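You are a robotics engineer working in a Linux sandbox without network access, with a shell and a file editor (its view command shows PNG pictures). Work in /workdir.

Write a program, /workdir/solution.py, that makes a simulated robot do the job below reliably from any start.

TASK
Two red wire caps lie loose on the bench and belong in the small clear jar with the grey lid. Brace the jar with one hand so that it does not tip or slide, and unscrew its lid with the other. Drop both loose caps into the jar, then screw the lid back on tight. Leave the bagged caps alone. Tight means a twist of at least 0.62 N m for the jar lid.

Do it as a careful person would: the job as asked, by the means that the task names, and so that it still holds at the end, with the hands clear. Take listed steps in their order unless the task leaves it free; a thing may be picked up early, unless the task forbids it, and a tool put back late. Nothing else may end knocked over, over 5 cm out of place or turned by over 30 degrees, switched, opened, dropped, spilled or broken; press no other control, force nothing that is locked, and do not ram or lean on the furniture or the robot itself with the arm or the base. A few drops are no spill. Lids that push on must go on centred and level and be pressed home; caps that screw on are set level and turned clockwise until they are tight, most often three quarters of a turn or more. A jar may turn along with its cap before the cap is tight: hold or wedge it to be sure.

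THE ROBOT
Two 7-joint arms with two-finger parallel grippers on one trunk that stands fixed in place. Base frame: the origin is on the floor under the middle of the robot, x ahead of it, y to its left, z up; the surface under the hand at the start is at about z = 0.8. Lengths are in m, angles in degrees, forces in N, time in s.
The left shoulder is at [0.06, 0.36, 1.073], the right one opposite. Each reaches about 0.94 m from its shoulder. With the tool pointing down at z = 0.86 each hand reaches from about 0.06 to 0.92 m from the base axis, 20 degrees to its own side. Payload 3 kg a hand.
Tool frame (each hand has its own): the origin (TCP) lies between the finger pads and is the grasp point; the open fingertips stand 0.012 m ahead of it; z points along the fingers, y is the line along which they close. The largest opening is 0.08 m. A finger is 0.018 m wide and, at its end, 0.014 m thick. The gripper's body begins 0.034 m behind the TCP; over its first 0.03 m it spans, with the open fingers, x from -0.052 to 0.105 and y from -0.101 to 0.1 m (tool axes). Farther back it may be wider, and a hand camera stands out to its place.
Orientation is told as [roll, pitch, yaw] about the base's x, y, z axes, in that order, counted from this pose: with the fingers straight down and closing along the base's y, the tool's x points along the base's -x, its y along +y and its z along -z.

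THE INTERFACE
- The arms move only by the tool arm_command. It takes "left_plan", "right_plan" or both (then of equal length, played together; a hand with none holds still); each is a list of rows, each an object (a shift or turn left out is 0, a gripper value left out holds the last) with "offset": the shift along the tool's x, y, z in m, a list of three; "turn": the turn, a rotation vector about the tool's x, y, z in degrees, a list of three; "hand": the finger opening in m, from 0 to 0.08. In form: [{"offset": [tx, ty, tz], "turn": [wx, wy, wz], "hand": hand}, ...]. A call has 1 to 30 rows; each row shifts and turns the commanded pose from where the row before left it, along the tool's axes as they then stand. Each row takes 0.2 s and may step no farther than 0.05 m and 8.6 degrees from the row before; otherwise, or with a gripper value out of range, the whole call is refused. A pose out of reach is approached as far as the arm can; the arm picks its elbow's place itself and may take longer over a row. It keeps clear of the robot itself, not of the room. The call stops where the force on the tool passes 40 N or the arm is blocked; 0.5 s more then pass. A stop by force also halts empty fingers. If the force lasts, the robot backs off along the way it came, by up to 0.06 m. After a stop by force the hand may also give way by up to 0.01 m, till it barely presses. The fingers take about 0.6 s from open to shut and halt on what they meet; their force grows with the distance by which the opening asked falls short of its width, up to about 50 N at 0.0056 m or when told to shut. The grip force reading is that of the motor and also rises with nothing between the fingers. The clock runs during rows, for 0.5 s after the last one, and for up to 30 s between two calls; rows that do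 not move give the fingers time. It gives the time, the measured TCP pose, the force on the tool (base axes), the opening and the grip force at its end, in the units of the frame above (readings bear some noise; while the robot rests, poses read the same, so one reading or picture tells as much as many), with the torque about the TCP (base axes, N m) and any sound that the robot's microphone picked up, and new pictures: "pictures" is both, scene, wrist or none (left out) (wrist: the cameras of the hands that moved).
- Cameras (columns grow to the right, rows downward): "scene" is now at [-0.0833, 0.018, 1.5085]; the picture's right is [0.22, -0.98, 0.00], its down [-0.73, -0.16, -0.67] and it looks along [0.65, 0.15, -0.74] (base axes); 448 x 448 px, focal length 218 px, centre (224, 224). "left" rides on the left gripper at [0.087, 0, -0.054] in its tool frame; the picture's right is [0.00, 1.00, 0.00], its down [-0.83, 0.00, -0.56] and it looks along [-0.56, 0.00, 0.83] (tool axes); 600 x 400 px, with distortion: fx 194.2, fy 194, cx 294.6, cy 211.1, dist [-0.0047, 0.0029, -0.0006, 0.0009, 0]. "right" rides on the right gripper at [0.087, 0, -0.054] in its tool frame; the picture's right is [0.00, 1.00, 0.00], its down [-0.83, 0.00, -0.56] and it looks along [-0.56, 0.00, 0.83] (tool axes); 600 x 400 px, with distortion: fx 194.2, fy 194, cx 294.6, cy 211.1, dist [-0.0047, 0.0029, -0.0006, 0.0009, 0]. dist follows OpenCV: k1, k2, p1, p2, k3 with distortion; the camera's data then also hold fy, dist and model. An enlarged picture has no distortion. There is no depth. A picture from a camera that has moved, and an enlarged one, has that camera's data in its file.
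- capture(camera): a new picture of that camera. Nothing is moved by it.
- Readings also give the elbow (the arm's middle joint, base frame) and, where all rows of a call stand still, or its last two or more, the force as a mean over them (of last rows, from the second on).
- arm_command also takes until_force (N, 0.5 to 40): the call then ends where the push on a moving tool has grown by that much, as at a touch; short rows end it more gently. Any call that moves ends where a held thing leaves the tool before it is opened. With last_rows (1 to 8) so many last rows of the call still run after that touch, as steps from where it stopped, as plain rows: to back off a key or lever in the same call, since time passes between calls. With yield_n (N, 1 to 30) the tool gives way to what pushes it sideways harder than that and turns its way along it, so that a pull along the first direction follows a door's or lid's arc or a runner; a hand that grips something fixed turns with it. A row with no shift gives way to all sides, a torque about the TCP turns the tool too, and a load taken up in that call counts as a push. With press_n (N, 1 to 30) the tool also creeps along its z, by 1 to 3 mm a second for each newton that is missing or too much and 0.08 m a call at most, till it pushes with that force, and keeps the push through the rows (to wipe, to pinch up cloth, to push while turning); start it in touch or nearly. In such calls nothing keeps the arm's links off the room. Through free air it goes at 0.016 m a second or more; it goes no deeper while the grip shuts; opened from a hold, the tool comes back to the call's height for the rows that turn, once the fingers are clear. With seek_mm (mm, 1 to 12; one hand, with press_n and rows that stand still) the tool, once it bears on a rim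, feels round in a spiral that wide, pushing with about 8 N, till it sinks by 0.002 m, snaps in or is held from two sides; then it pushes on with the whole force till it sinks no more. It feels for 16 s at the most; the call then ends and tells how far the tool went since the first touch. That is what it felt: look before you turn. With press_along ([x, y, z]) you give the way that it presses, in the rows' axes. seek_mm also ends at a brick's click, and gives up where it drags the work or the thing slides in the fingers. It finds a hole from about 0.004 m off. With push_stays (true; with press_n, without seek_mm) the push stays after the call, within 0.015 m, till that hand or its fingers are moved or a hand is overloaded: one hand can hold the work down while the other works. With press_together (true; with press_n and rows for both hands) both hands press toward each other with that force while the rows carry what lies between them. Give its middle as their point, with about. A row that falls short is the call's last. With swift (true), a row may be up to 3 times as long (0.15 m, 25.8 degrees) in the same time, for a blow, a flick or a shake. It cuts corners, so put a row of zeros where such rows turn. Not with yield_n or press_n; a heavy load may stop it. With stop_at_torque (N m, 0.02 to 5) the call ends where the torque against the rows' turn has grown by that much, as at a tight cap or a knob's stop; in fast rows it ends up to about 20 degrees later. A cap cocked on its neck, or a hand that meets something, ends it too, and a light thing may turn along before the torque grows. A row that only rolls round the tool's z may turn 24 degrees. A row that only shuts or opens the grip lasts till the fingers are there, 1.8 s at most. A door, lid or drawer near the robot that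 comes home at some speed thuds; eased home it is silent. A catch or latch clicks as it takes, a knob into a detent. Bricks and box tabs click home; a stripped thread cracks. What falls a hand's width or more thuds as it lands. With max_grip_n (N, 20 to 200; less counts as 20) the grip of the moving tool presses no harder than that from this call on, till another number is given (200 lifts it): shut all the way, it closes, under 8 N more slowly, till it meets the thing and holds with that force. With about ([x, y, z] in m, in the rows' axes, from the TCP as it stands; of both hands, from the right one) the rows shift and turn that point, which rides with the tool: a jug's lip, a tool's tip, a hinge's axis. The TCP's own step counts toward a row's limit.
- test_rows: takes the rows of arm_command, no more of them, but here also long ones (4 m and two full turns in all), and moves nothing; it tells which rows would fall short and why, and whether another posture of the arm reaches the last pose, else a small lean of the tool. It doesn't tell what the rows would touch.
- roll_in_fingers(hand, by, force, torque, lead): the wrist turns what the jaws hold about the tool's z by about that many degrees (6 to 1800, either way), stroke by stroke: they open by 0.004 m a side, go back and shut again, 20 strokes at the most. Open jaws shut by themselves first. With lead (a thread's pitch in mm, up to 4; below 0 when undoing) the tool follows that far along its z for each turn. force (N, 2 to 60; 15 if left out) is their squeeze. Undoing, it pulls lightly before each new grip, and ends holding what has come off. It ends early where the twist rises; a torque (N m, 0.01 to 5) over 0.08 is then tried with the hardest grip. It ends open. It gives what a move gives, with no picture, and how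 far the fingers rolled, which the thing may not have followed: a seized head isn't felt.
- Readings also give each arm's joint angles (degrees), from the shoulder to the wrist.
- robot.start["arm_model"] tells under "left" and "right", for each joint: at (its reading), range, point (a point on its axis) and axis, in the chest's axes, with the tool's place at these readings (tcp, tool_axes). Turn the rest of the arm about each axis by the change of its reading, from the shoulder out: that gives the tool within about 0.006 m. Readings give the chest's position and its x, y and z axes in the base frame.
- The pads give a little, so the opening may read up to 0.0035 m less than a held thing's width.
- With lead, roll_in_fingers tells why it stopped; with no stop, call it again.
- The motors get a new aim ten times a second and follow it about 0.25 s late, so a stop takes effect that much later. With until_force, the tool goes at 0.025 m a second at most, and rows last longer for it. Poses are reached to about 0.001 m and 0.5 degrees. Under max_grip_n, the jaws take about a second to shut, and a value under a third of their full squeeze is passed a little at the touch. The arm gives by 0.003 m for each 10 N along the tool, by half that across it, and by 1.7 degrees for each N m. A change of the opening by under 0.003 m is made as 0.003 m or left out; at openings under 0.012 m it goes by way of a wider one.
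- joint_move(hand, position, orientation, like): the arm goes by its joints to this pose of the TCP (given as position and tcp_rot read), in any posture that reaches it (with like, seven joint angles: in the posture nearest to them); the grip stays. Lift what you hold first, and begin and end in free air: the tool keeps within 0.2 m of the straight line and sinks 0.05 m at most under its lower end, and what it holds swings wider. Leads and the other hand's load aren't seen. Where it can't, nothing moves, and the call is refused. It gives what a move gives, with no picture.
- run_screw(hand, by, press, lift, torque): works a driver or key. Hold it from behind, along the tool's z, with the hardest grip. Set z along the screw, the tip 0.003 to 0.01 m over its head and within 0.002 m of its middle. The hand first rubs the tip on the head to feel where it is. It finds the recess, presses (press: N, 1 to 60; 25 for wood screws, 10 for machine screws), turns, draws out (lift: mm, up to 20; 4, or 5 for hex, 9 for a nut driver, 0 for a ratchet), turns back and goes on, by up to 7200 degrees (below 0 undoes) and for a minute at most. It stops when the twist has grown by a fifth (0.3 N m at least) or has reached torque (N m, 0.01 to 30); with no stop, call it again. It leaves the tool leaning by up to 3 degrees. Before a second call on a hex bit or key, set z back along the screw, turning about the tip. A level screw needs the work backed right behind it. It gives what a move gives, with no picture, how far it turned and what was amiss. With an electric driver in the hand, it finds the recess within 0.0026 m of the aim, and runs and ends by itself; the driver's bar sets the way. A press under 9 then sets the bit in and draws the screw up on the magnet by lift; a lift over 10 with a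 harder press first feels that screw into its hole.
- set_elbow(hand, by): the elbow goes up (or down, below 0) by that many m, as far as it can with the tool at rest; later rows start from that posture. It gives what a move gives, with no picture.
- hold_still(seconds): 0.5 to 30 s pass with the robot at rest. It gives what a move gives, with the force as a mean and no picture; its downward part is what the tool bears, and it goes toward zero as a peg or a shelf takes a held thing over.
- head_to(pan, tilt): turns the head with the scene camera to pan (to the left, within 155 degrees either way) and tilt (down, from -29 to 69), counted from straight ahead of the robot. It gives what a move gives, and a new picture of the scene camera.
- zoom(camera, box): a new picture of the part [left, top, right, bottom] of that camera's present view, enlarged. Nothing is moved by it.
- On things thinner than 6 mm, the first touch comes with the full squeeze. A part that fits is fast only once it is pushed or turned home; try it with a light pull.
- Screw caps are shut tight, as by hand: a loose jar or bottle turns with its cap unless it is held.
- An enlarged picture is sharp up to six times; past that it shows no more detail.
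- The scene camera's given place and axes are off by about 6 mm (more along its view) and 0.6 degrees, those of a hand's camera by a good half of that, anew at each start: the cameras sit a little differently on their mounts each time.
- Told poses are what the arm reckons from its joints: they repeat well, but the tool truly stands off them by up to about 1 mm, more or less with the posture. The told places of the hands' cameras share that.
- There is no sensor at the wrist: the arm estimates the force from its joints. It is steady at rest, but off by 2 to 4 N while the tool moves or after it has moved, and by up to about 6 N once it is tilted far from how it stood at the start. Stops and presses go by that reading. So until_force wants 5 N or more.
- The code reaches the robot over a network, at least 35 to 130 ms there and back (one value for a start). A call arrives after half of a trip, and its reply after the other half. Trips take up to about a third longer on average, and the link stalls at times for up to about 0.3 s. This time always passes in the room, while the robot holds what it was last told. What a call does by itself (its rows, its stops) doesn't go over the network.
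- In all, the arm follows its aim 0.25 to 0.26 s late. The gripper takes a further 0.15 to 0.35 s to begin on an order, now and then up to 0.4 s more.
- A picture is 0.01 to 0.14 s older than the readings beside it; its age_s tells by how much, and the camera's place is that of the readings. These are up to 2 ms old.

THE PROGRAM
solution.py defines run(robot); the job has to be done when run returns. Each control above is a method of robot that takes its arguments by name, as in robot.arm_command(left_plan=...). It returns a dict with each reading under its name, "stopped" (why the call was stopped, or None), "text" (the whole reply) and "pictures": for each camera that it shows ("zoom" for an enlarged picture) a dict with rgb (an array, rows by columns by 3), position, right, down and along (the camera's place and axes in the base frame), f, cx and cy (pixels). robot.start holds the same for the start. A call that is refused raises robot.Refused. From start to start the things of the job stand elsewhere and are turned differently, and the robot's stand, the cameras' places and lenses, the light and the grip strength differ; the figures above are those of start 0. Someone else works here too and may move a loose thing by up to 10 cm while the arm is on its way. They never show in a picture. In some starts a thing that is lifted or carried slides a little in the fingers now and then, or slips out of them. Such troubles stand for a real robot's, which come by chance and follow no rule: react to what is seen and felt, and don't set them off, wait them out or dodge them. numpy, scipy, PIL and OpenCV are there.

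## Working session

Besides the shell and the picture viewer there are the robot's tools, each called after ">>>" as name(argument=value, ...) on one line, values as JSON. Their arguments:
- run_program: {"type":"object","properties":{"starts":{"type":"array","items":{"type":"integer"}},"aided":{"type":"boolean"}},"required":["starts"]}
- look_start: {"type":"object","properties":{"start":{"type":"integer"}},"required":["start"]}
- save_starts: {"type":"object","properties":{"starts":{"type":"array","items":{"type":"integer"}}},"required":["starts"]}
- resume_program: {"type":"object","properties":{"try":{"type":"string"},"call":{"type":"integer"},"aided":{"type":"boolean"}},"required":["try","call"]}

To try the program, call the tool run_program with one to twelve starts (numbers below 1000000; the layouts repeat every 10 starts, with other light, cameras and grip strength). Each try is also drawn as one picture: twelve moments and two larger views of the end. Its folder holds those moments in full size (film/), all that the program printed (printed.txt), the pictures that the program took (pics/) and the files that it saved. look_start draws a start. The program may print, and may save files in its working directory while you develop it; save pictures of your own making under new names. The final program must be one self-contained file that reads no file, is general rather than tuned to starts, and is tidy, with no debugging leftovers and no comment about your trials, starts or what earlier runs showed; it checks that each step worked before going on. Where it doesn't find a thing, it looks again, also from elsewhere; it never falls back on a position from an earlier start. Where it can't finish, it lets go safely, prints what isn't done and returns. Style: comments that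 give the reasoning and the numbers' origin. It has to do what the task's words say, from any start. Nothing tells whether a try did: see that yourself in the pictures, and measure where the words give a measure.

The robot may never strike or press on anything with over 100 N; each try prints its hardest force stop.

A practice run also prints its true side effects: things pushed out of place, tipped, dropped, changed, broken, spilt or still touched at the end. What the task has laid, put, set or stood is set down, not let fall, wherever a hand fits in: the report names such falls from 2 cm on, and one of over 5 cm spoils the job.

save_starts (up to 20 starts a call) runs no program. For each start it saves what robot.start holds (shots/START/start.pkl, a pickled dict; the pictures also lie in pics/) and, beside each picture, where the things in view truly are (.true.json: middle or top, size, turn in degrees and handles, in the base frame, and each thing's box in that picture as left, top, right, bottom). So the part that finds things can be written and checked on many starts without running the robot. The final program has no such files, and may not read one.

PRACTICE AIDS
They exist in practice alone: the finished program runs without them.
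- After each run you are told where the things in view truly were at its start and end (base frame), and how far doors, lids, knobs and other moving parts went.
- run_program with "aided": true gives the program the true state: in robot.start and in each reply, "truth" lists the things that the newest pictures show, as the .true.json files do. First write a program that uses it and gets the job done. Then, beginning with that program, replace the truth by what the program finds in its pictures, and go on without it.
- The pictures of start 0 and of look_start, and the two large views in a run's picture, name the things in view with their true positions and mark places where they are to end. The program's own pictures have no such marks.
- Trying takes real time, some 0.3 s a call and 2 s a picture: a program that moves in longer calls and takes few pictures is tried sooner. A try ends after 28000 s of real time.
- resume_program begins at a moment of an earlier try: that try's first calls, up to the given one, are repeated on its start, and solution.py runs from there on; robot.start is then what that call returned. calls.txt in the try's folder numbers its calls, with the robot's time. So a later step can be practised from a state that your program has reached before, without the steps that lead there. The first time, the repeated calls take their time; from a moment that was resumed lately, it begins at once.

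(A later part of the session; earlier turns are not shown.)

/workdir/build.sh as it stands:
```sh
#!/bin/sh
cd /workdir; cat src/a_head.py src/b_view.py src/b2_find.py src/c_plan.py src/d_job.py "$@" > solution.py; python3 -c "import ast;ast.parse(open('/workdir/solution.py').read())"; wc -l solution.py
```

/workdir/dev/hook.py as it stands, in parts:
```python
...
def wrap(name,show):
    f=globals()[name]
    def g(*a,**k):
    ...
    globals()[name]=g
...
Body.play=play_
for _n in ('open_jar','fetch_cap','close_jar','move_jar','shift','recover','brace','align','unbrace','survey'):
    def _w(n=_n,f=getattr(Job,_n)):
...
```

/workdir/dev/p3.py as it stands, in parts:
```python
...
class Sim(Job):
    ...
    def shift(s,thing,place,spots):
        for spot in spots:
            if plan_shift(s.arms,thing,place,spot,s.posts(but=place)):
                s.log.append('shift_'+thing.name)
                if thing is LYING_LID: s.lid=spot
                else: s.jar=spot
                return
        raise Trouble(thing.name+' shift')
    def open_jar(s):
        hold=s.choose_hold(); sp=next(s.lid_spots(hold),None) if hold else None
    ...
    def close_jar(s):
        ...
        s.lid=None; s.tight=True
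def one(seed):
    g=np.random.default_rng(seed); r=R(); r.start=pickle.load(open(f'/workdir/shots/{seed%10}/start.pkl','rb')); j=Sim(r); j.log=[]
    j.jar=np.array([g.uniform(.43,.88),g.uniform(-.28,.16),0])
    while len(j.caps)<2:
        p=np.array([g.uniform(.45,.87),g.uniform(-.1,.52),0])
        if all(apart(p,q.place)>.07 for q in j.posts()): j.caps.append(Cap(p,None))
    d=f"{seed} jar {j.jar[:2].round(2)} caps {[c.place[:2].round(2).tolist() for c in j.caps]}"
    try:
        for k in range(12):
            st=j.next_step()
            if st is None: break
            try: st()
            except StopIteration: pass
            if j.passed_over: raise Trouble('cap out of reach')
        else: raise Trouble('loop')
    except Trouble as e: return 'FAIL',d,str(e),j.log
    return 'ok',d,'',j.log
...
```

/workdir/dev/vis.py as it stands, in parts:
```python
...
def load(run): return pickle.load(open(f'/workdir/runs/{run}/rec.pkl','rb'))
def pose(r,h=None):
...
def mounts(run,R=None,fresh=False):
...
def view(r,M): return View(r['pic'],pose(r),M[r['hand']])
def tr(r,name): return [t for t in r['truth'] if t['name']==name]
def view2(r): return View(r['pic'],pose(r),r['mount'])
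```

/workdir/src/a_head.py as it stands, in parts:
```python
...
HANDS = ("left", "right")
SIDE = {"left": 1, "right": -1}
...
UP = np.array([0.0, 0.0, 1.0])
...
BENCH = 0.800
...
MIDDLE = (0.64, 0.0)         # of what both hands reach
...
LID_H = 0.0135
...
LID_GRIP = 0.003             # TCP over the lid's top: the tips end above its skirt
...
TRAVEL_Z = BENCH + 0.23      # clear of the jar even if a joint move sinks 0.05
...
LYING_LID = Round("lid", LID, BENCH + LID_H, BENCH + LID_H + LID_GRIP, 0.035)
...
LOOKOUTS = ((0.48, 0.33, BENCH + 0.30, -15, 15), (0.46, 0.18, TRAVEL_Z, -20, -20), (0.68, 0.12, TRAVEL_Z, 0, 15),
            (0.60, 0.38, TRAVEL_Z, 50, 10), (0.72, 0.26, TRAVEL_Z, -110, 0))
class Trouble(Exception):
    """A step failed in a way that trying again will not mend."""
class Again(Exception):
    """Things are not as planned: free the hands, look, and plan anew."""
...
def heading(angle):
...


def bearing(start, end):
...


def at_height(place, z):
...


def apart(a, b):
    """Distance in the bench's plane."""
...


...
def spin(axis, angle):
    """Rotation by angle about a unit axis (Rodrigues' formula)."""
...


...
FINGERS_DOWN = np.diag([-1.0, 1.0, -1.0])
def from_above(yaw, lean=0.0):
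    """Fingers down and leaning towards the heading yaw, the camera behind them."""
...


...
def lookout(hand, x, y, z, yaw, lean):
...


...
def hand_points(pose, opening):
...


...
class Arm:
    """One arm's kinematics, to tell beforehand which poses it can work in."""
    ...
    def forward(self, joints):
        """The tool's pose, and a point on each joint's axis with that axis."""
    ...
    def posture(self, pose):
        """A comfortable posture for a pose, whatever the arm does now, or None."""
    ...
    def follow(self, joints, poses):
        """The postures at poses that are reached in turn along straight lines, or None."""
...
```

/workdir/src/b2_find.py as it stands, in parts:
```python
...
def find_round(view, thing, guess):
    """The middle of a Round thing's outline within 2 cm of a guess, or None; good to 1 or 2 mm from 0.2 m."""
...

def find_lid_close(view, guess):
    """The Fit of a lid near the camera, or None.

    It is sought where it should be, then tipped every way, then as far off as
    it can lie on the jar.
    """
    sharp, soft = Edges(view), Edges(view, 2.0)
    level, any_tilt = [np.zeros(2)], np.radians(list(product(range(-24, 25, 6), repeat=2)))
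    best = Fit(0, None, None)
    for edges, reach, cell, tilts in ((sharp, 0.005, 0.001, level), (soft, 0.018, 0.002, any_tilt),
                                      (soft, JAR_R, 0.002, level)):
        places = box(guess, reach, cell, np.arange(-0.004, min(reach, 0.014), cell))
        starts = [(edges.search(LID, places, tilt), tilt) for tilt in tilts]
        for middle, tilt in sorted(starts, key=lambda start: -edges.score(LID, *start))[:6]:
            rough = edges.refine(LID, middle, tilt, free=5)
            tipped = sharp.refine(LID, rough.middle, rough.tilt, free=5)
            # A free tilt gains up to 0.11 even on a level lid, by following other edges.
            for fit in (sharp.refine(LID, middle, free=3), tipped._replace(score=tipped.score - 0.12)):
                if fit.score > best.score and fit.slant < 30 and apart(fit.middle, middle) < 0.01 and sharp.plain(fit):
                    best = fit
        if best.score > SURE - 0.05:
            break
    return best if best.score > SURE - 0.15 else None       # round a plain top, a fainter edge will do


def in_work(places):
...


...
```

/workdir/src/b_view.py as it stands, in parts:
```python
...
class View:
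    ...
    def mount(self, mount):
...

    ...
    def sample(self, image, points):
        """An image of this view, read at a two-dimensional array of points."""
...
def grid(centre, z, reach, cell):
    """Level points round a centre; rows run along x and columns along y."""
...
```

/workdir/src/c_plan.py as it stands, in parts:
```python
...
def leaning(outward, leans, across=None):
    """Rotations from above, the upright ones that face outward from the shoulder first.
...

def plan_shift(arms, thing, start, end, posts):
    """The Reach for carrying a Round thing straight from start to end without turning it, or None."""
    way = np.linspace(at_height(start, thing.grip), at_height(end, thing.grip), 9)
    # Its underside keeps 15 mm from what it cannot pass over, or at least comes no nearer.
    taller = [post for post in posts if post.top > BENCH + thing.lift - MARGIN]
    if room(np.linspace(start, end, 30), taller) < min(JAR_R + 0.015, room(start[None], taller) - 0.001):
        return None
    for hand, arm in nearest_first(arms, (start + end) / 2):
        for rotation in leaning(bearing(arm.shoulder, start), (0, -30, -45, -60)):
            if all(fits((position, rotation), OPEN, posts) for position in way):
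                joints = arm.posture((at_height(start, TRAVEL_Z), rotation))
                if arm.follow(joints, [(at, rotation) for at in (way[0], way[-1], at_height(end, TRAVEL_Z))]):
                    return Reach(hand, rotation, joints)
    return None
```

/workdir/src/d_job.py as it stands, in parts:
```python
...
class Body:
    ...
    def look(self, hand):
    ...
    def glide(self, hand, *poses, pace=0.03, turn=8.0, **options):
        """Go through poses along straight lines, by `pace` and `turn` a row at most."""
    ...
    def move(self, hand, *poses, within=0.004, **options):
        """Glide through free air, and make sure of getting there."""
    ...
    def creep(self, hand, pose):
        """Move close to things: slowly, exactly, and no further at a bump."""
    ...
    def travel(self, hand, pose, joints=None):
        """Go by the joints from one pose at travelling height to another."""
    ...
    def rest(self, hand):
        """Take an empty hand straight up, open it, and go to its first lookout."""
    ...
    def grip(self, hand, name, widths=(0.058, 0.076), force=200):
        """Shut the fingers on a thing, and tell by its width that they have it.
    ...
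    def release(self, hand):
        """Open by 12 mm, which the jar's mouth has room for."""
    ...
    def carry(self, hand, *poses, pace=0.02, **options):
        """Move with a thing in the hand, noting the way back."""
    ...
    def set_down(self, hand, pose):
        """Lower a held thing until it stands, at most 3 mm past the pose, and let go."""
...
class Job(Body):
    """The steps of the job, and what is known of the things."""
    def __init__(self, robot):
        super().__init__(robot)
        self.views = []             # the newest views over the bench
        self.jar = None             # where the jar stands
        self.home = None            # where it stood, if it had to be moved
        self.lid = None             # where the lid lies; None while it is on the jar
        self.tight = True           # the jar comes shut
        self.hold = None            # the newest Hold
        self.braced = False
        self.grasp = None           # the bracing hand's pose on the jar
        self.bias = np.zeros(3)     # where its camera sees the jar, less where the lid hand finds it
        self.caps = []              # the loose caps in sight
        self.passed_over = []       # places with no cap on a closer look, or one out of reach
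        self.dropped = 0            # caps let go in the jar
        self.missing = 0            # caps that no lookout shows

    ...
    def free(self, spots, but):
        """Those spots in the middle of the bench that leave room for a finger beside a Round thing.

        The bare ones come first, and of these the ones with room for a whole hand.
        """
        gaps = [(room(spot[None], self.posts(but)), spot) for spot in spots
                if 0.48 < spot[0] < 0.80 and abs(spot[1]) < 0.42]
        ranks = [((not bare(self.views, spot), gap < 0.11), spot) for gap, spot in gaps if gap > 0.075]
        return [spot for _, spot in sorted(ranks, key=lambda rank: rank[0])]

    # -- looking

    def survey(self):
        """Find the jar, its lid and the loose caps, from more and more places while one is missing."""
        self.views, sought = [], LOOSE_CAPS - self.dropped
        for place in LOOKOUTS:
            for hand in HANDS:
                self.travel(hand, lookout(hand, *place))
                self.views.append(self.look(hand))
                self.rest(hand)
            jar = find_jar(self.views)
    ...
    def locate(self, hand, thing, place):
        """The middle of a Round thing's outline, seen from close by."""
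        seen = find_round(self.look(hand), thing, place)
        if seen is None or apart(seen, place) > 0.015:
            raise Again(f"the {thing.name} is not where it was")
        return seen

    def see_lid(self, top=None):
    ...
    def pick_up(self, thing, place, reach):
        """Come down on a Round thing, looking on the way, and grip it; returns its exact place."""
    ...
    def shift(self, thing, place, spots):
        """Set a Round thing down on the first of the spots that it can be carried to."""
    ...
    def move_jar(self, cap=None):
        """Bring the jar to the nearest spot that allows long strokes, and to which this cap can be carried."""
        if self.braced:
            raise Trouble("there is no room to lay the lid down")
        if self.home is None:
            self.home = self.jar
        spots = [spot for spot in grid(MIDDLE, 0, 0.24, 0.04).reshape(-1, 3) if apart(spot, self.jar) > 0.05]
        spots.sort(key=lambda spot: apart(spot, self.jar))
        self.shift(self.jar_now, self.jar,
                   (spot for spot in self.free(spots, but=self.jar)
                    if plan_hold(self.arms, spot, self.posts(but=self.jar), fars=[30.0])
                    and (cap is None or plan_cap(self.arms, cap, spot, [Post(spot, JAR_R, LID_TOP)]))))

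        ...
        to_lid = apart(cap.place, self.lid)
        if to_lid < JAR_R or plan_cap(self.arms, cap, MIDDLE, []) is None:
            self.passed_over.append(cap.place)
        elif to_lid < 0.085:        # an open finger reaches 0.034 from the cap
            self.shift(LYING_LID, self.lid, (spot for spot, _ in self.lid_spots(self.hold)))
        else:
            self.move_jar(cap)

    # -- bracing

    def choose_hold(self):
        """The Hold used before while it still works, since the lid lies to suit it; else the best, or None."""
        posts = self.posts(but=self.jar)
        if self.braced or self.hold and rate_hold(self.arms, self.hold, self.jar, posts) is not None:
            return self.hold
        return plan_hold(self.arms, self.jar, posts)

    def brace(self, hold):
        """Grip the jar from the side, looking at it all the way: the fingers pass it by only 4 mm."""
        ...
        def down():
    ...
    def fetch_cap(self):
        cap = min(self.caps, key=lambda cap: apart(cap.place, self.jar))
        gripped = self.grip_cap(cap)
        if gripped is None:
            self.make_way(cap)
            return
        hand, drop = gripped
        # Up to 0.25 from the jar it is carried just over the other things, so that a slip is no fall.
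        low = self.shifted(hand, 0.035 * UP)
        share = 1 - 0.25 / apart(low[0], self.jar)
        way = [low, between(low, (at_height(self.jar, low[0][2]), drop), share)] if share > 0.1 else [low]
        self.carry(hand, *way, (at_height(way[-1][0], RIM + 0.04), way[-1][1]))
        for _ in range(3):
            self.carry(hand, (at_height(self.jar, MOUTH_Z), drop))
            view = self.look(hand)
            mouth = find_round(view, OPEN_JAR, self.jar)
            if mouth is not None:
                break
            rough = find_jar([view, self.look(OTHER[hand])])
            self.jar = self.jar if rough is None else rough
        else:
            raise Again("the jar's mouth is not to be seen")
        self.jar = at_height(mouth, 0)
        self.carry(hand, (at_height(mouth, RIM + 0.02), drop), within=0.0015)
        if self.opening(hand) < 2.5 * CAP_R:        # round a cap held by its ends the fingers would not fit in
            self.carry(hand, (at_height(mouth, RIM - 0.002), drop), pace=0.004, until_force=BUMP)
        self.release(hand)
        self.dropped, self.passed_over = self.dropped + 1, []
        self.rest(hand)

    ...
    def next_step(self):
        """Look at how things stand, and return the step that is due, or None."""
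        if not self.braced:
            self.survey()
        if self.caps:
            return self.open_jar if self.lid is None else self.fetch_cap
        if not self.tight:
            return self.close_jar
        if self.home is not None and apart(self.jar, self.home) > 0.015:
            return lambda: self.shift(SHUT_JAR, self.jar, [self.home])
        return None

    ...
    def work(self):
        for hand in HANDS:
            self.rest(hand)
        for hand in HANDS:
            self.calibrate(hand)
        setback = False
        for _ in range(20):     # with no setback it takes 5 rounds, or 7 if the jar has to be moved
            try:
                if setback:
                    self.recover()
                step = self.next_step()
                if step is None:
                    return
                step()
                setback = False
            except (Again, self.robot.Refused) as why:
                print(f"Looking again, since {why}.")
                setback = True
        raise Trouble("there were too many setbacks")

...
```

View /workdir/dev/o.png

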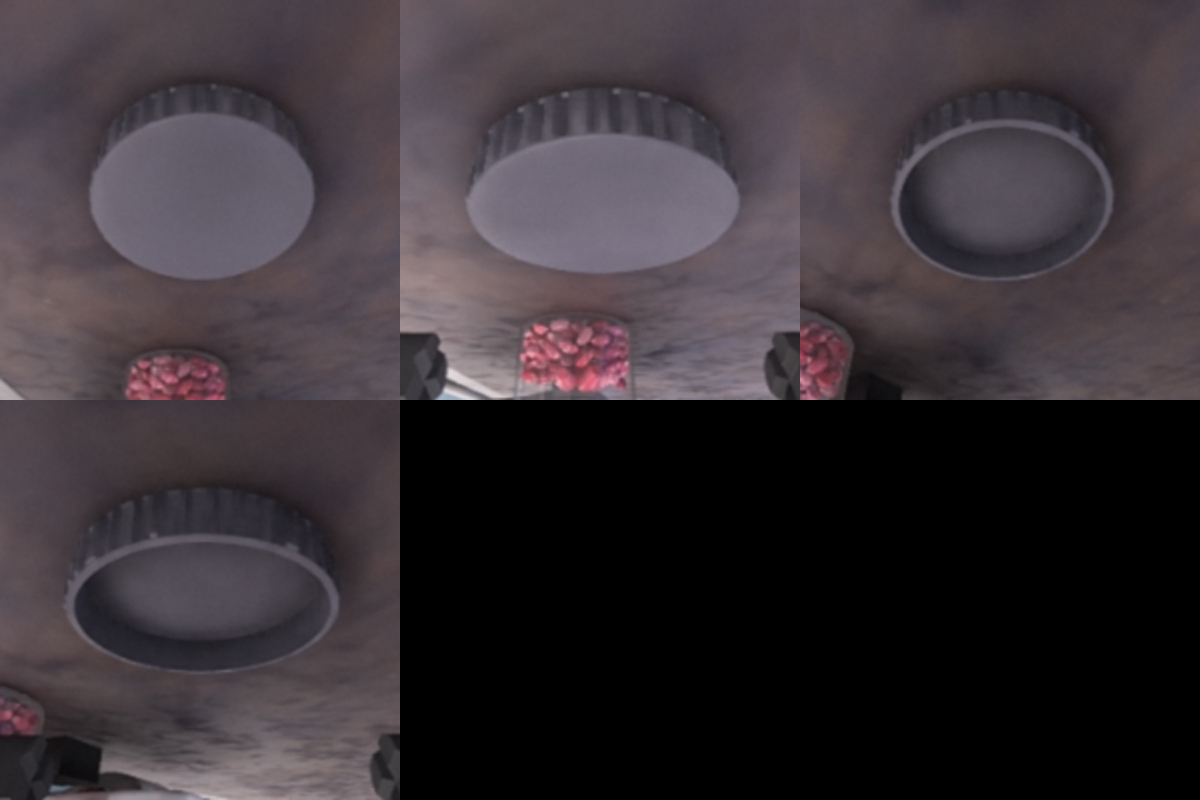

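```bash
cd /workdir && cat > dev/v32.py <<'EOF'
exec(open('/workdir/dev/vis.py').read())
np.set_printoptions(precision=3)
RR=sorted(os.path.basename(p) for p in glob.glob('/workdir/runs/0[123]*_*'))
rows={0:[],1:[]}
for run in RR:
    if not os.path.exists(f'/workdir/runs/{run}/rec.pkl'): continue
    for i,r in enumerate(load(run)):
        L=tr(r,'jar lid')
        if not(L and r['tag'].startswith('locate<pick_up') and L[0]['centre'][2]<.82 and apart(pose(r)[0],L[0]['centre'])<.02): continue
        v=view2(r); m=find_round(v,LYING_LID,L[0]['centre'])
        if m is None: print(run,i,'none',L[0]['tilt']); continue
        c=m+np.multiply.outer((0.008,0.029,0.0345,0.030,0.034),[heading(a) for a in range(0,360,10)])
        s=v.sample(v.rgb.mean(axis=2),c)
        row=[np.median(s[1])/np.median(s[0]),np.median(s[1]/s[2]),np.median(s[3]/s[4])]
        rows[int(L[0]['tilt']>90)].append(row)
        if L[0]['tilt']>90: print(run,i,np.array(row),((m-L[0]['centre'])*1e3-[0,0,6.75]).round(1))
for k,d in rows.items(): print(k,len(d)); print(np.percentile(np.array(d),[0,5,50,95,100],axis=0))
EOF
python3 dev/v32.py
cat > dev/p4.py <<'EOF'
import pickle
exec(''.join(open('/workdir/src/'+f).read() for f in('a_head.py','b_view.py','b2_find.py','c_plan.py')))
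np.set_printoptions(precision=2,suppress=True,linewidth=200)
s=pickle.load(open('/workdir/shots/0/start.pkl','rb')); arms={h:Arm(s,h) for h in HANDS}
for x in (.5,.55,.6,.65):
  for h in HANDS:
    for roll in (0,45,-45,90,-90):
        R=from_above(SIDE[h]*90,-90)@spin(UP,roll); p=np.array([x,0,BENCH+.3])
        q=arms[h].posture((p-.08*R[:,2],R)); f=arms[h].follow(q,[(p,R)])
        print(x,h,roll,R[:,2],R[:,0],None if f is None else (q.round(),f[0].round(),np.minimum(f[0]-arms[h].low,arms[h].high-f[0]).min().round()))
EOF
python3 dev/p4.py
```

```text
012_start115 58 [0.624 0.838 0.888] [-0.4 -2.8 -2.9]
012_start115 59 [0.679 0.951 0.984] [-3.2 -5.5 -3.1]
012_start115 91 [0.641 0.808 0.892] [-0.2 -2.2 -2.5]
012_start115 92 [0.678 0.938 0.983] [-3.2 -5.  -3.4]
012_start115 113 [0.632 0.818 0.889] [ 0.5 -1.7 -2.7]
012_start115 114 [0.701 0.947 0.982] [-2.4 -4.9 -3. ]
012_start115 146 [0.624 0.814 0.876] [-0.1 -2.2 -2.8]
012_start115 147 [0.704 0.951 0.988] [-3.1 -5.2 -3.1]
012_start115 157 [0.641 0.798 0.89 ] [-0.  -2.6 -2.4]
012_start115 158 [0.683 0.942 0.989] [-3.2 -6.  -3.3]
0 90
[[0.903 0.959 0.964]
 [0.962 0.964 0.971]
 [1.011 0.995 0.989]
 [1.046 1.063 1.035]
 [1.065 1.153 1.111]]
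1 10
[[0.624 0.798 0.876]
 [0.624 0.802 0.882]
 [0.66  0.888 0.937]
 [0.702 0.951 0.988]
 [0.704 0.951 0.989]]
0.5 left 0 [-0. -1. -0.] [-0. -0.  1.] (array([-18.,  -3.,  29., 140.,  99.,  84.,  42.]), array([-13.,   1.,  35., 136., 106.,  75.,  41.]), np.float64(30.0))
0.5 left 45 [-0. -1. -0.] [-0.71 -0.    0.71] (array([-15.,  -3.,  25., 140.,  99.,  84.,  -3.]), array([ -9.,   1.,  31., 136., 106.,  75.,  -4.]), np.float64(30.0))
0.5 left -45 [-0. -1. -0.] [ 0.71 -0.    0.71] (array([-20.,  -3.,  31., 140.,  99.,  84.,  87.]), array([-15.,   1.,  37., 136., 106.,  75.,  86.]), np.float64(25.0))
0.5 left 90 [-0. -1. -0.] [-1.  0.  0.] (array([-11.,  -3.,  21., 140.,  99.,  84., -48.]), array([ -5.,   1.,  27., 136., 106.,  75., -49.]), np.float64(30.0))
0.5 left -90 [-0. -1. -0.] [ 1. -0.  0.] None
0.5 right 0 [-0.  1. -0.] [-0.  0.  1.] (array([-18.,  -3.,  29., 140.,  99.,  84.,  42.]), array([-13.,   1.,  35., 136., 106.,  75.,  41.]), np.float64(30.0))
0.5 right 45 [-0.  1. -0.] [0.71 0.   0.71] (array([-20.,  -3.,  31., 140.,  99.,  84.,  87.]), array([-15.,   1.,  37., 136., 106.,  75.,  86.]), np.float64(25.0))
0.5 right -45 [-0.  1. -0.] [-0.71  0.    0.71] (array([-15.,  -3.,  25., 140.,  99.,  84.,  -3.]), array([ -9.,   1.,  31., 136., 106.,  75.,  -4.]), np.float64(30.0))
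0.5 right 90 [-0.  1. -0.] [1. 0. 0.] None
0.5 right -90 [-0.  1. -0.] [-1. -0.  0.] (array([-11.,  -3.,  21., 140.,  99.,  84., -48.]), array([ -5.,   1.,  27., 136., 106.,  75., -49.]), np.float64(30.0))
0.55 left 0 [-0. -1. -0.] [-0. -0.  1.] (array([-18.,   5.,  28., 131.,  96.,  81.,  44.]), array([-12.,   9.,  33., 127., 101.,  72.,  43.]), np.float64(39.0))
0.55 left 45 [-0. -1. -0.] [-0.71 -0.    0.71] (array([-14.,   5.,  24., 131.,  96.,  81.,  -1.]), array([ -8.,   9.,  29., 127., 102.,  73.,  -2.]), np.float64(39.0))
0.55 left -45 [-0. -1. -0.] [ 0.71 -0.    0.71] (array([-20.,   5.,  30., 131.,  95.,  81.,  89.]), array([-14.,  10.,  35., 127., 101.,  72.,  88.]), np.float64(23.0))
0.55 left 90 [-0. -1. -0.] [-1.  0.  0.] (array([-10.,   5.,  20., 131.,  96.,  82., -46.]), array([ -4.,   9.,  25., 127., 102.,  73., -47.]), np.float64(39.0))
0.55 left -90 [-0. -1. -0.] [ 1. -0.  0.] None
0.55 right 0 [-0.  1. -0.] [-0.  0.  1.] (array([-18.,   5.,  28., 131.,  96.,  81.,  44.]), array([-12.,   9.,  33., 127., 101.,  72.,  43.]), np.float64(39.0))
0.55 right 45 [-0.  1. -0.] [0.71 0.   0.71] (array([-20.,   5.,  30., 131.,  95.,  81.,  89.]), array([-14.,   9.,  35., 127., 101.,  72.,  88.]), np.float64(23.0))
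0.55 right -45 [-0.  1. -0.] [-0.71  0.    0.71] (array([-14.,   5.,  24., 131.,  96.,  81.,  -1.]), array([ -8.,   9.,  29., 127., 102.,  73.,  -2.]), np.float64(39.0))
0.55 right 90 [-0.  1. -0.] [1. 0. 0.] None
0.55 right -90 [-0.  1. -0.] [-1. -0.  0.] (array([-10.,   5.,  20., 131.,  96.,  82., -46.]), array([ -4.,   9.,  25., 127., 102.,  73., -47.]), np.float64(39.0))
0.6 left 0 [-0. -1. -0.] [-0. -0.  1.] (array([-17.,  13.,  27., 121.,  92.,  79.,  46.]), array([-11.,  17.,  31., 117.,  97.,  70.,  45.]), np.float64(49.0))
0.6 left 45 [-0. -1. -0.] [-0.71 -0.    0.71] (array([-13.,  13.,  23., 121.,  93.,  79.,   1.]), array([ -7.,  17.,  27., 117.,  98.,  71.,   1.]), np.float64(49.0))
0.6 left -45 [-0. -1. -0.] [ 0.71 -0.    0.71] (array([-19.,  14.,  29., 121.,  92.,  78.,  91.]), array([-12.,  17.,  33., 117.,  97.,  69.,  90.]), np.float64(21.0))
0.6 left 90 [-0. -1. -0.] [-1.  0.  0.] (array([ -9.,  13.,  19., 121.,  94.,  80., -44.]), array([ -3.,  16.,  23., 117.,  98.,  72., -44.]), np.float64(49.0))
0.6 left -90 [-0. -1. -0.] [ 1. -0.  0.] None
0.6 right 0 [-0.  1. -0.] [-0.  0.  1.] (array([-17.,  13.,  27., 121.,  92.,  79.,  46.]), array([-11.,  17.,  31., 117.,  97.,  70.,  45.]), np.float64(49.0))
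0.6 right 45 [-0.  1. -0.] [0.71 0.   0.71] (array([-19.,  14.,  29., 121.,  92.,  78.,  91.]), array([-12.,  17.,  33., 117.,  97.,  69.,  90.]), np.float64(21.0))
0.6 right -45 [-0.  1. -0.] [-0.71  0.    0.71] (array([-13.,  13.,  23., 121.,  93.,  80.,   1.]), array([ -7.,  16.,  27., 117.,  98.,  71.,   1.]), np.float64(49.0))
0.6 right 90 [-0.  1. -0.] [1. 0. 0.] None
0.6 right -90 [-0.  1. -0.] [-1. -0.  0.] (array([ -9.,  13.,  19., 121.,  94.,  80., -44.]), array([ -3.,  16.,  23., 117.,  98.,  72., -44.]), np.float64(49.0))
0.65 left 0 [-0. -1. -0.] [-0. -0.  1.] (array([-15.,  21.,  26., 111.,  89.,  77.,  49.]), array([ -9.,  25.,  29., 107.,  93.,  69.,  49.]), np.float64(59.0))
0.65 left 45 [-0. -1. -0.] [-0.71 -0.    0.71] (array([-12.,  21.,  22., 111.,  90.,  78.,   4.]), array([ -6.,  24.,  25., 107.,  94.,  70.,   4.]), np.float64(59.0))
0.65 left -45 [-0. -1. -0.] [ 0.71 -0.    0.71] (array([-16.,  21.,  27., 111.,  89.,  76.,  94.]), array([-10.,  25.,  31., 107.,  92.,  68.,  94.]), np.float64(17.0))
0.65 left 90 [-0. -1. -0.] [-1.  0.  0.] (array([ -8.,  20.,  18., 111.,  91.,  79., -41.]), array([ -2.,  23.,  21., 107.,  95.,  71., -41.]), np.float64(59.0))
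0.65 left -90 [-0. -1. -0.] [ 1. -0.  0.] None
0.65 right 0 [-0.  1. -0.] [-0.  0.  1.] (array([-15.,  21.,  26., 111.,  89.,  77.,  49.]), array([ -9.,  25.,  29., 107.,  93.,  69.,  49.]), np.float64(59.0))
0.65 right 45 [-0.  1. -0.] [0.71 0.   0.71] (array([-16.,  21.,  27., 111.,  89.,  76.,  94.]), array([-10.,  25.,  31., 107.,  92.,  68.,  94.]), np.float64(17.0))
0.65 right -45 [-0.  1. -0.] [-0.71  0.    0.71] (array([-12.,  21.,  22., 111.,  90.,  78.,   4.]), array([ -6.,  24.,  25., 107.,  94.,  70.,   4.]), np.float64(59.0))
0.65 right 90 [-0.  1. -0.] [1. 0. 0.] None
0.65 right -90 [-0.  1. -0.] [-1. -0.  0.] (array([ -8.,  20.,  18., 111.,  91.,  79., -41.]), array([ -2.,  23.,  21., 107.,  95.,  71., -41.]), np.float64(59.0))
```

```bash
cd /workdir && cp -r src src_bak_v1 && python3 - <<'EOF'
def sub(path, old, new):
    s=open(path).read(); assert s.count(old)==1,(path,old,s.count(old)); open(path,'w').write(s.replace(old,new))
J='src/d_job.py'
sub('src/b2_find.py','''def find_lid_close(view, guess):
''','''def hollow(view, middle):
    """Whether a lying lid shows its inside, which is a third darker by the wall; a top is even within a tenth."""
    circles = middle + np.multiply.outer((0.008, 0.029), [heading(angle) for angle in range(0, 360, 10)])
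    inner, outer = np.median(view.sample(view.rgb.mean(axis=2), circles), axis=1)
    return outer < 0.8 * inner


def find_lid_close(view, guess):
''')
sub('src/c_plan.py','def plan_shift(arms, thing, start, end, posts):','def plan_shift(arms, thing, start, end, posts, leans=(0, -30, -45, -60)):')
sub('src/c_plan.py','leaning(bearing(arm.shoulder, start), (0, -30, -45, -60)):','leaning(bearing(arm.shoulder, start), leans):')
open('src/c_plan.py','a').write('''

def plan_turnover(arms, place, posts):
    """An upright Reach of each hand for a lid at this place; None unless both have one."""
    reaches = [plan_shift({hand: arms[hand]}, LYING_LID, place, place, posts, leans=[0]) for hand in HANDS]
    return reaches if all(reaches) else None


# To pass the lid on, the hands face each other, level and well over the jar.
GIVING = np.array([0.60, 0.0, BENCH + 0.30]), from_above(90, -90)


def taking(gap):
    """The right hand this far short of the lid in the left one, rolled so that their fingers cross."""
    return GIVING[0] - (0, LID_H + 2 * LID_GRIP + gap, 0), from_above(-90, -90) @ spin(UP, -90)
''')
sub(J,'''        self.tight = True           # the jar comes shut
''','''        self.overturned = False     # a lid that has slipped may land on its back
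        self.tight = True           # the jar comes shut
''')
sub(J,'''    # -- looking

''','''    def spots_near(self, place):
        """Free spots for the Round thing at this place, the nearest of each rank first."""
        spots = [spot for spot in grid(MIDDLE, 0, 0.24, 0.04).reshape(-1, 3) if apart(spot, place) > 0.05]
        return self.free(sorted(spots, key=lambda spot: apart(spot, place)), but=place)

    # -- looking

''')
sub(J,'''        seen = find_round(self.look(hand), thing, place)
        if seen is None or apart(seen, place) > 0.015:
            raise Again(f"the {thing.name} is not where it was")
        return seen
''','''        view = self.look(hand)
        seen = find_round(view, thing, place)
        if seen is None or apart(seen, place) > 0.015:
            raise Again(f"the {thing.name} is not where it was")
        if thing is LYING_LID and hollow(view, seen) != self.overturned:
            self.overturned = not self.overturned
            raise Again("the lid lies the other way up")
        return seen
''')
sub(J,'''        spots = [spot for spot in grid(MIDDLE, 0, 0.24, 0.04).reshape(-1, 3) if apart(spot, self.jar) > 0.05]
        spots.sort(key=lambda spot: apart(spot, self.jar))
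        self.shift(self.jar_now, self.jar,
                   (spot for spot in self.free(spots, but=self.jar)
''','''        self.shift(self.jar_now, self.jar,
                   (spot for spot in self.spots_near(self.jar)
''')
sub(J,'''    # -- bracing

''','''    def take_over(self):
        """With the right hand, take the lid that the left one holds out."""
        gap = 0.06
        self.move("right", taking(gap))
        view, (position, rotation) = self.look("right"), self.pose("right")
        view.pose = (LYING_LID.grip + gap) * UP, FINGERS_DOWN       # as if the lid lay under it on the bench
        view.mount(self.mounts["right"])
        seen = find_round(view, LYING_LID, (0, 0))
        if seen is None:
            raise Again("the lid is not in the left hand")
        position = position + rotation @ FINGERS_DOWN @ (seen + LID_GRIP * UP - view.pose[0])
        self.move("right", (position - 0.025 * rotation[:, 2], rotation), within=0.001)
        self.creep("right", (position, rotation))
        self.grip("right", "lid")
        self.release("left")

    def turn_lid_over(self):
        """Pass the lid from one hand to the other, which lays it back with its other side up."""
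        posts = self.posts(but=self.lid)
        reaches = plan_turnover(self.arms, self.lid, posts)
        if reaches is None:
            spots = self.spots_near(self.lid)
            self.shift(LYING_LID, self.lid, (spot for spot in spots if plan_turnover(self.arms, spot, posts)))
            return
        place = self.pick_up(LYING_LID, self.lid, reaches[0])
        ways = {hand: [(at_height(place, z), rotation) for z in (LYING_LID.grip, TRAVEL_Z)]
                for hand, rotation, _ in reaches}
        self.carry("left", ways["left"][1])
        self.trails["left"] = ways["left"]
        self.travel("left", GIVING)
        self.travel("right", taking(0.14))
        try:
            self.take_over()
        except Again:
            self.release("right")
            raise
        finally:
            self.glide("right", taking(0.14))
        self.trails["right"], (down, up), self.overturned = ways["right"], ways["right"], False
        self.rest("left")
        self.travel("right", up, reaches[1].joints)
        self.move("right", (down[0] + 0.012 * UP, down[1]), pace=0.02)
        self.set_down("right", down)
        self.rest("right")

    # -- bracing

''')
sub(J,'''            return self.close_jar
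''','''            return self.turn_lid_over if self.overturned else self.close_jar
''')
sub(J,'for _ in range(20):     # with no setback','for _ in range(24):     # with no setback')
sub('dev/hook.py',"'brace','align','unbrace','survey')","'brace','align','unbrace','survey','turn_lid_over','take_over')")
open('dev/hook.py','a').write('''wrap('hollow',lambda r,v,m:f"{r} "+str((lambda s:round(float(s[1]/s[0]),2))(np.median(v.sample(v.rgb.mean(axis=2),m+np.multiply.outer((0.008,0.029),[heading(a) for a in range(0,360,10)])),axis=1))))
''')
EOF
cat > dev/flip.py <<'EOF'

# ======================= injection: overturn the lid before closing =======================
_close=Job.close_jar; DONE=[]
def close(self):
    global hollow
    if DONE: return _close(self)
    real=hollow; hollow=lambda v,m: True; self.overturned=True
    try: self.turn_lid_over()
    finally:
        hollow=real
        if not self.overturned: DONE.append(1)
        self.overturned=False
Job.close_jar=close
EOF
cat > dev/p5.py <<'EOF'
import pickle
exec(''.join(open('/workdir/src/'+f).read() for f in('a_head.py','b_view.py','b2_find.py','c_plan.py')))
np.set_printoptions(precision=2,suppress=True,linewidth=200)
s=pickle.load(open('/workdir/shots/0/start.pkl','rb')); arms={h:Arm(s,h) for h in HANDS}
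for x in np.arange(.4,.95,.05):
    print(f'{x:.2f}',''.join('#' if plan_turnover(arms,np.array([x,y,0]),[]) else '.' for y in np.arange(.5,-.51,-.05)))
R=arms['right']; q1=R.posture(taking(.14)); print(q1,R.follow(q1,[taking(0)]),arms['left'].posture(GIVING))
L=np.vstack([hand_points(GIVING,.07),GIVING[0]+[[a,-.017,b] for a in(-.036,0,.036) for b in(-.036,0,.036)]])
q0=R.posture(lookout('right',*LOOKOUTS[0]))
print([round(np.linalg.norm(hand_points(R.forward(q0+t*(q1-q0))[0],.08)[::5,None]-L[None,::3],axis=2).min(),3) for t in np.linspace(0,1,11)])
EOF
python3 dev/p5.py; ./build.sh dev/hook.py dev/flip.py; awk 'length>120{print FILENAME": "FNR}' src/*.py
```

```text
0.40 ....#############....
0.45 ....#############....
0.50 .....###########.....
0.55 ......#########......
0.60 ......#########......
0.65 .......#######.......
0.70 .........###.........
0.75 ..........#..........
0.80 .....................
0.85 .....................
0.90 .....................
[-15.53  11.55  15.6  122.62  87.62  88.02 -43.71] [array([ -5.77,  15.05,  23.15, 118.5 ,  97.26,  73.85, -44.27])] [-10.59  17.06  31.07 117.11  96.98  70.01  45.44]
[np.float64(0.244), np.float64(0.231), np.float64(0.218), np.float64(0.203), np.float64(0.189), np.float64(0.177), np.float64(0.162), np.float64(0.143), np.float64(0.131), np.float64(0.131), np.float64(0.137)]
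1579 solution.py
```

```bash
cd /workdir && sed -n 30,60p dev/p3.py; cat > dev/p6.py <<'EOF'
src=open('/workdir/dev/p3.py').read()
exec(src[:src.index('def one(')])
def bare(views,spot): return True
JARS=[(.663,-.162),(.763,-.117),(.76,.08),(.53,-.042),(.465,.017),(.557,-.05),(.56,-.21),(.76,.103),(.698,.015),(.551,-.059)]
def one(seed):
    g=np.random.default_rng(seed); r=R(); r.start=pickle.load(open(f'/workdir/shots/{seed%10}/start.pkl','rb')); j=Sim(r); j.log=[]
    j.jar=np.array([*JARS[seed%10],0]); j.open_jar(); home=j.lid
    while True:
        j.lid=j.jar+g.random()*(home-j.jar)+np.r_[g.normal(0,.07,2),0]
        if apart(j.lid,j.jar)>.075 and in_work(j.lid): break
    at=j.lid.round(2)
    try:
        posts=j.posts(but=j.lid)
        if plan_turnover(j.arms,j.lid,posts) is None:
            j.shift(LYING_LID,j.lid,(s for s in j.spots_near(j.lid) if plan_turnover(j.arms,s,posts)))
        j.log.append('flip')
        for _ in range(4):
            j.close_jar()
            if j.tight: return 'ok '+' '.join(j.log)
    except Trouble as e: print(seed%10,at,round(apart(at,j.jar),3),e,j.log); return 'fail'
    return 'loop'
import collections
with Pool(4) as p: print(collections.Counter(p.map(one,range(150))))
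EOF
time python3 dev/p6.py
```

```text
    g=np.random.default_rng(seed); r=R(); r.start=pickle.load(open(f'/workdir/shots/{seed%10}/start.pkl','rb')); j=Sim(r); j.log=[]
    j.jar=np.array([g.uniform(.43,.88),g.uniform(-.28,.16),0])
    while len(j.caps)<2:
        p=np.array([g.uniform(.45,.87),g.uniform(-.1,.52),0])
        if all(apart(p,q.place)>.07 for q in j.posts()): j.caps.append(Cap(p,None))
    d=f"{seed} jar {j.jar[:2].round(2)} caps {[c.place[:2].round(2).tolist() for c in j.caps]}"
    try:
        for k in range(12):
            st=j.next_step()
            if st is None: break
            try: st()
            except StopIteration: pass
            if j.passed_over: raise Trouble('cap out of reach')
        else: raise Trouble('loop')
    except Trouble as e: return 'FAIL',d,str(e),j.log
    return 'ok',d,'',j.log
if __name__=='__main__':
    from collections import Counter
    res=Pool().map(one,range(int(sys.argv[1])),1)
    for r in res:
        if r[0]!='ok': print(*r)
    print(Counter((r[0],' '.join(r[3])) for r in res))
0 [ 0.66 -0.24  0.  ] 0.078 lid shift []
0 [ 0.72 -0.24  0.  ] 0.097 lid shift []
2 [0.91 0.17 0.  ] 0.175 lid shift []
1 [ 0.89 -0.36  0.  ] 0.274 lid shift []
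7 [0.86 0.21 0.  ] 0.146 lid shift []
7 [0.84 0.18 0.  ] 0.111 lid shift []
1 [ 0.87 -0.26  0.  ] 0.179 lid shift []
1 [ 0.84 -0.17  0.  ] 0.093 lid shift []
2 [0.89 0.17 0.  ] 0.158 lid shift []
1 [ 0.83 -0.24  0.  ] 0.14 lid shift []
5 [ 0.48 -0.11  0.  ] 0.098 lid shift ['flip']
1 [ 0.84 -0.3   0.  ] 0.199 lid shift []
7 [0.83 0.15 0.  ] 0.084 lid shift []
1 [ 0.86 -0.05  0.  ] 0.118 lid shift []
2 [0.84 0.17 0.  ] 0.12 lid shift []
1 [ 0.82 -0.18  0.  ] 0.085 lid shift []
3 [0.59 0.01 0.  ] 0.079 lid shift []
1 [ 0.91 -0.23  0.  ] 0.185 lid shift []
Counter({'ok flip': 60, 'ok shift_lid flip': 59, 'fail': 18, 'ok flip shift_lid': 8, 'ok shift_lid flip shift_lid': 5})
real	2m21.720s
user	4m37.894s
sys	0m0.182s
```

```bash
cd /workdir && cat > dev/p6.py <<'EOF'
src=open('/workdir/dev/p3.py').read()
exec(src[:src.index('def one(')].replace("raise Trouble(thing.name+' shift')","if thing is LYING_LID and FALLBACK: return s.move_jar()\n        raise Trouble(thing.name+' shift')"))
FALLBACK=int(sys.argv[1]); FLIP=int(sys.argv[2])
def bare(views,spot): return True
JARS=[(.663,-.162),(.763,-.117),(.76,.08),(.53,-.042),(.465,.017),(.557,-.05),(.56,-.21),(.76,.103),(.698,.015),(.551,-.059)]
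def one(seed):
    g=np.random.default_rng(seed); r=R(); r.start=pickle.load(open(f'/workdir/shots/{seed%10}/start.pkl','rb')); j=Sim(r); j.log=[]
    j.jar=np.array([*JARS[seed%10],0]); j.open_jar(); home=j.lid
    while True:
        j.lid=j.jar+g.random()*(home-j.jar)+np.r_[g.normal(0,.07,2),0]
        if apart(j.lid,j.jar)>.075 and in_work(j.lid): break
    at=j.lid.round(2); j.overturned=FLIP; d=round(apart(at,j.jar),3)
    try:
        for _ in range(10):
            if j.overturned:
                posts=j.posts(but=j.lid)
                if plan_turnover(j.arms,j.lid,posts) is None:
                    j.shift(LYING_LID,j.lid,(s for s in j.spots_near(j.lid) if plan_turnover(j.arms,s,posts)))
                else: j.log.append('flip'); j.overturned=False
            else: j.close_jar()
            if j.tight: return 'ok '+' '.join(j.log)
    except Trouble as e: print(seed%10,at,d,e,j.log); return 'fail'
    print(seed%10,at,d,'loop'); return 'loop'
import collections
with Pool(2) as p: print(collections.Counter(p.map(one,range(150),1)))
EOF
export OMP_NUM_THREADS=1; python3 dev/p6.py 0 0; python3 dev/p6.py 1 0; timeout 400 python3 dev/p6.py 1 1
```

```text
1 [ 0.84 -0.17  0.  ] 0.093 lid shift []
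2 [0.84 0.17 0.  ] 0.12 lid shift []
0 [ 0.66 -0.24  0.  ] 0.078 lid shift []
1 [ 0.82 -0.18  0.  ] 0.085 lid shift []
5 [ 0.48 -0.11  0.  ] 0.098 lid shift []
2 [0.91 0.17 0.  ] 0.175 lid shift []
7 [0.83 0.15 0.  ] 0.084 lid shift []
2 [0.89 0.17 0.  ] 0.158 lid shift []
1 [ 0.86 -0.05  0.  ] 0.118 lid shift []
7 [0.86 0.21 0.  ] 0.146 lid shift []
3 [0.59 0.01 0.  ] 0.079 lid shift []
7 [0.84 0.18 0.  ] 0.111 lid shift []
2 [ 0.78 -0.01  0.  ] 0.092 lid shift []
1 [ 0.91 -0.23  0.  ] 0.185 lid shift []
Counter({'ok ': 104, 'ok shift_lid': 31, 'fail': 14, 'ok shift_lid shift_lid': 1})
1 [ 0.86 -0.05  0.  ] 0.118 loop
Counter({'ok ': 104, 'ok shift_lid': 31, 'ok shift_jar shift_lid': 7, 'ok shift_jar': 4, 'ok shift_jar shift_jar': 1, 'loop': 1, 'ok shift_lid shift_lid': 1, 'ok shift_jar shift_jar shift_lid': 1})
Counter({'ok flip': 60, 'ok shift_lid flip': 59, 'ok flip shift_lid': 8, 'ok shift_jar shift_lid flip': 5, 'ok shift_lid flip shift_lid': 5, 'loop': 4, 'ok shift_jar shift_jar shift_lid flip': 3, 'ok shift_jar shift_jar shift_jar shift_jar shift_jar shift_lid flip': 2, 'ok shift_jar shift_jar shift_lid flip shift_lid': 1, 'ok shift_jar flip': 1, 'ok flip shift_jar shift_lid': 1, 'ok shift_jar shift_lid flip shift_lid': 1})
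```

>>> run_program(starts=[160,163,167], aided=true)

```text
start 160: the program ran to its end; ended at 311 s after 232 calls; force stops 0; side effects: none; picture: runs/025_start160/film.png
truly, at the start (base frame, m): plastic jar middle [0.663, -0.162, 0.849], turned 78.0 degrees; wire cap middle [0.544, 0.478, 0.811], turned -49.0 degrees; wire cap middle [0.747, 0.234, 0.811], turned 141.0 degrees; jar lid middle [0.663, -0.162, 0.894], turned 78.0 degrees; cord hank middle [1.018, -0.233, 1.274], turned 90.0 degrees; cord hank middle [1.015, -0.401, 1.269], turned 90.0 degrees; cord hank middle [1.005, -0.108, 1.28], turned 90.0 degrees
truly, at the end (base frame, m): plastic jar middle [0.663, -0.161, 0.849], turned 79.0 degrees; wire cap middle [0.669, -0.158, 0.834], turned -119.0 degrees; wire cap middle [0.642, -0.158, 0.835], turned 66.0 degrees; jar lid middle [0.52, -0.239, 0.807], turned 25.0 degrees
Looking again, since the left hand did not get where it should (stopped in row 13 (left hand): the held thing left the tool; the commanded pose is now the measured one).
Looking again, since it found no way there; nothing moved.
Looking again, since it found no way there; nothing moved.
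Looking again, since it found no way there; nothing moved.
Looking again, since it found no way there; nothing moved.
Looking again, since it found no way there; nothing moved.
Looking again, since it found no way there; nothing moved.
Looking again, since it found no way there; nothing moved.
Looking again, since it found no way there; nothing moved.
Looking again, since it found no way there; nothing moved.
Looking again, since it found no way there; nothing moved.
Looking again, since it found no way there; nothing moved.
Looking again, since it found no way there; nothing moved.
Looking again, since it found no way there; nothing moved.
Looking again, since it found no way there; nothing moved.
Looking again, since it found no way there; nothing moved.
Looking again, since it found no way there; nothing moved.
Looking again, since it found no way there; nothing moved.
Looking again, since it found no way there; nothing moved.
Looking again, since it found no way there; nothing moved.
Giving up, since there were too many setbacks.
Not done: the lid is not screwed on tight.
t 311.3 cpu 41

start 163: the program ran to its end; ended at 461 s after 313 calls; force stops 0; side effects: none; picture: runs/025_start163/film.png
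truly, at the start (base frame, m): plastic jar middle [0.53, -0.042, 0.849], turned -158.0 degrees; wire cap middle [0.613, 0.215, 0.811], turned -125.0 degrees; wire cap middle [0.659, 0.3, 0.811], turned 80.0 degrees; jar lid middle [0.53, -0.042, 0.894], turned -158.0 degrees
truly, at the end (base frame, m): plastic jar middle [0.529, -0.039, 0.849], turned -163.0 degrees; wire cap middle [0.519, -0.048, 0.832], turned 144.0 degrees; wire cap middle [0.541, -0.021, 0.836], turned -83.0 degrees; jar lid middle [0.529, -0.039, 0.895], turned -88.0 degrees
Looking again, since the lid lies the other way up.
Both caps are in the jar, and its lid is tight.
t 460.2 cpu 22

start 167: the program ran to its end; ended at 471 s after 322 calls; force stops 0; side effects: none; picture: runs/025_start167/film.png
truly, at the start (base frame, m): plastic jar middle [0.76, 0.103, 0.849], turned -157.0 degrees; wire cap middle [0.65, 0.321, 0.811], turned 48.0 degrees; wire cap middle [0.578, 0.175, 0.811], turned -11.0 degrees; cord hank middle [1.055, -0.158, 1.28], turned 90.0 degrees
truly, at the end (base frame, m): plastic jar middle [0.761, 0.103, 0.849], turned -158.0 degrees; wire cap middle [0.775, 0.107, 0.834], turned 122.0 degrees; wire cap middle [0.746, 0.101, 0.832], turned 96.0 degrees; jar lid middle [0.761, 0.103, 0.895], turned -100.0 degrees
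Looking again, since the lid lies the other way up.
Both caps are in the jar, and its lid is tight.
t 470.9 cpu 26
```

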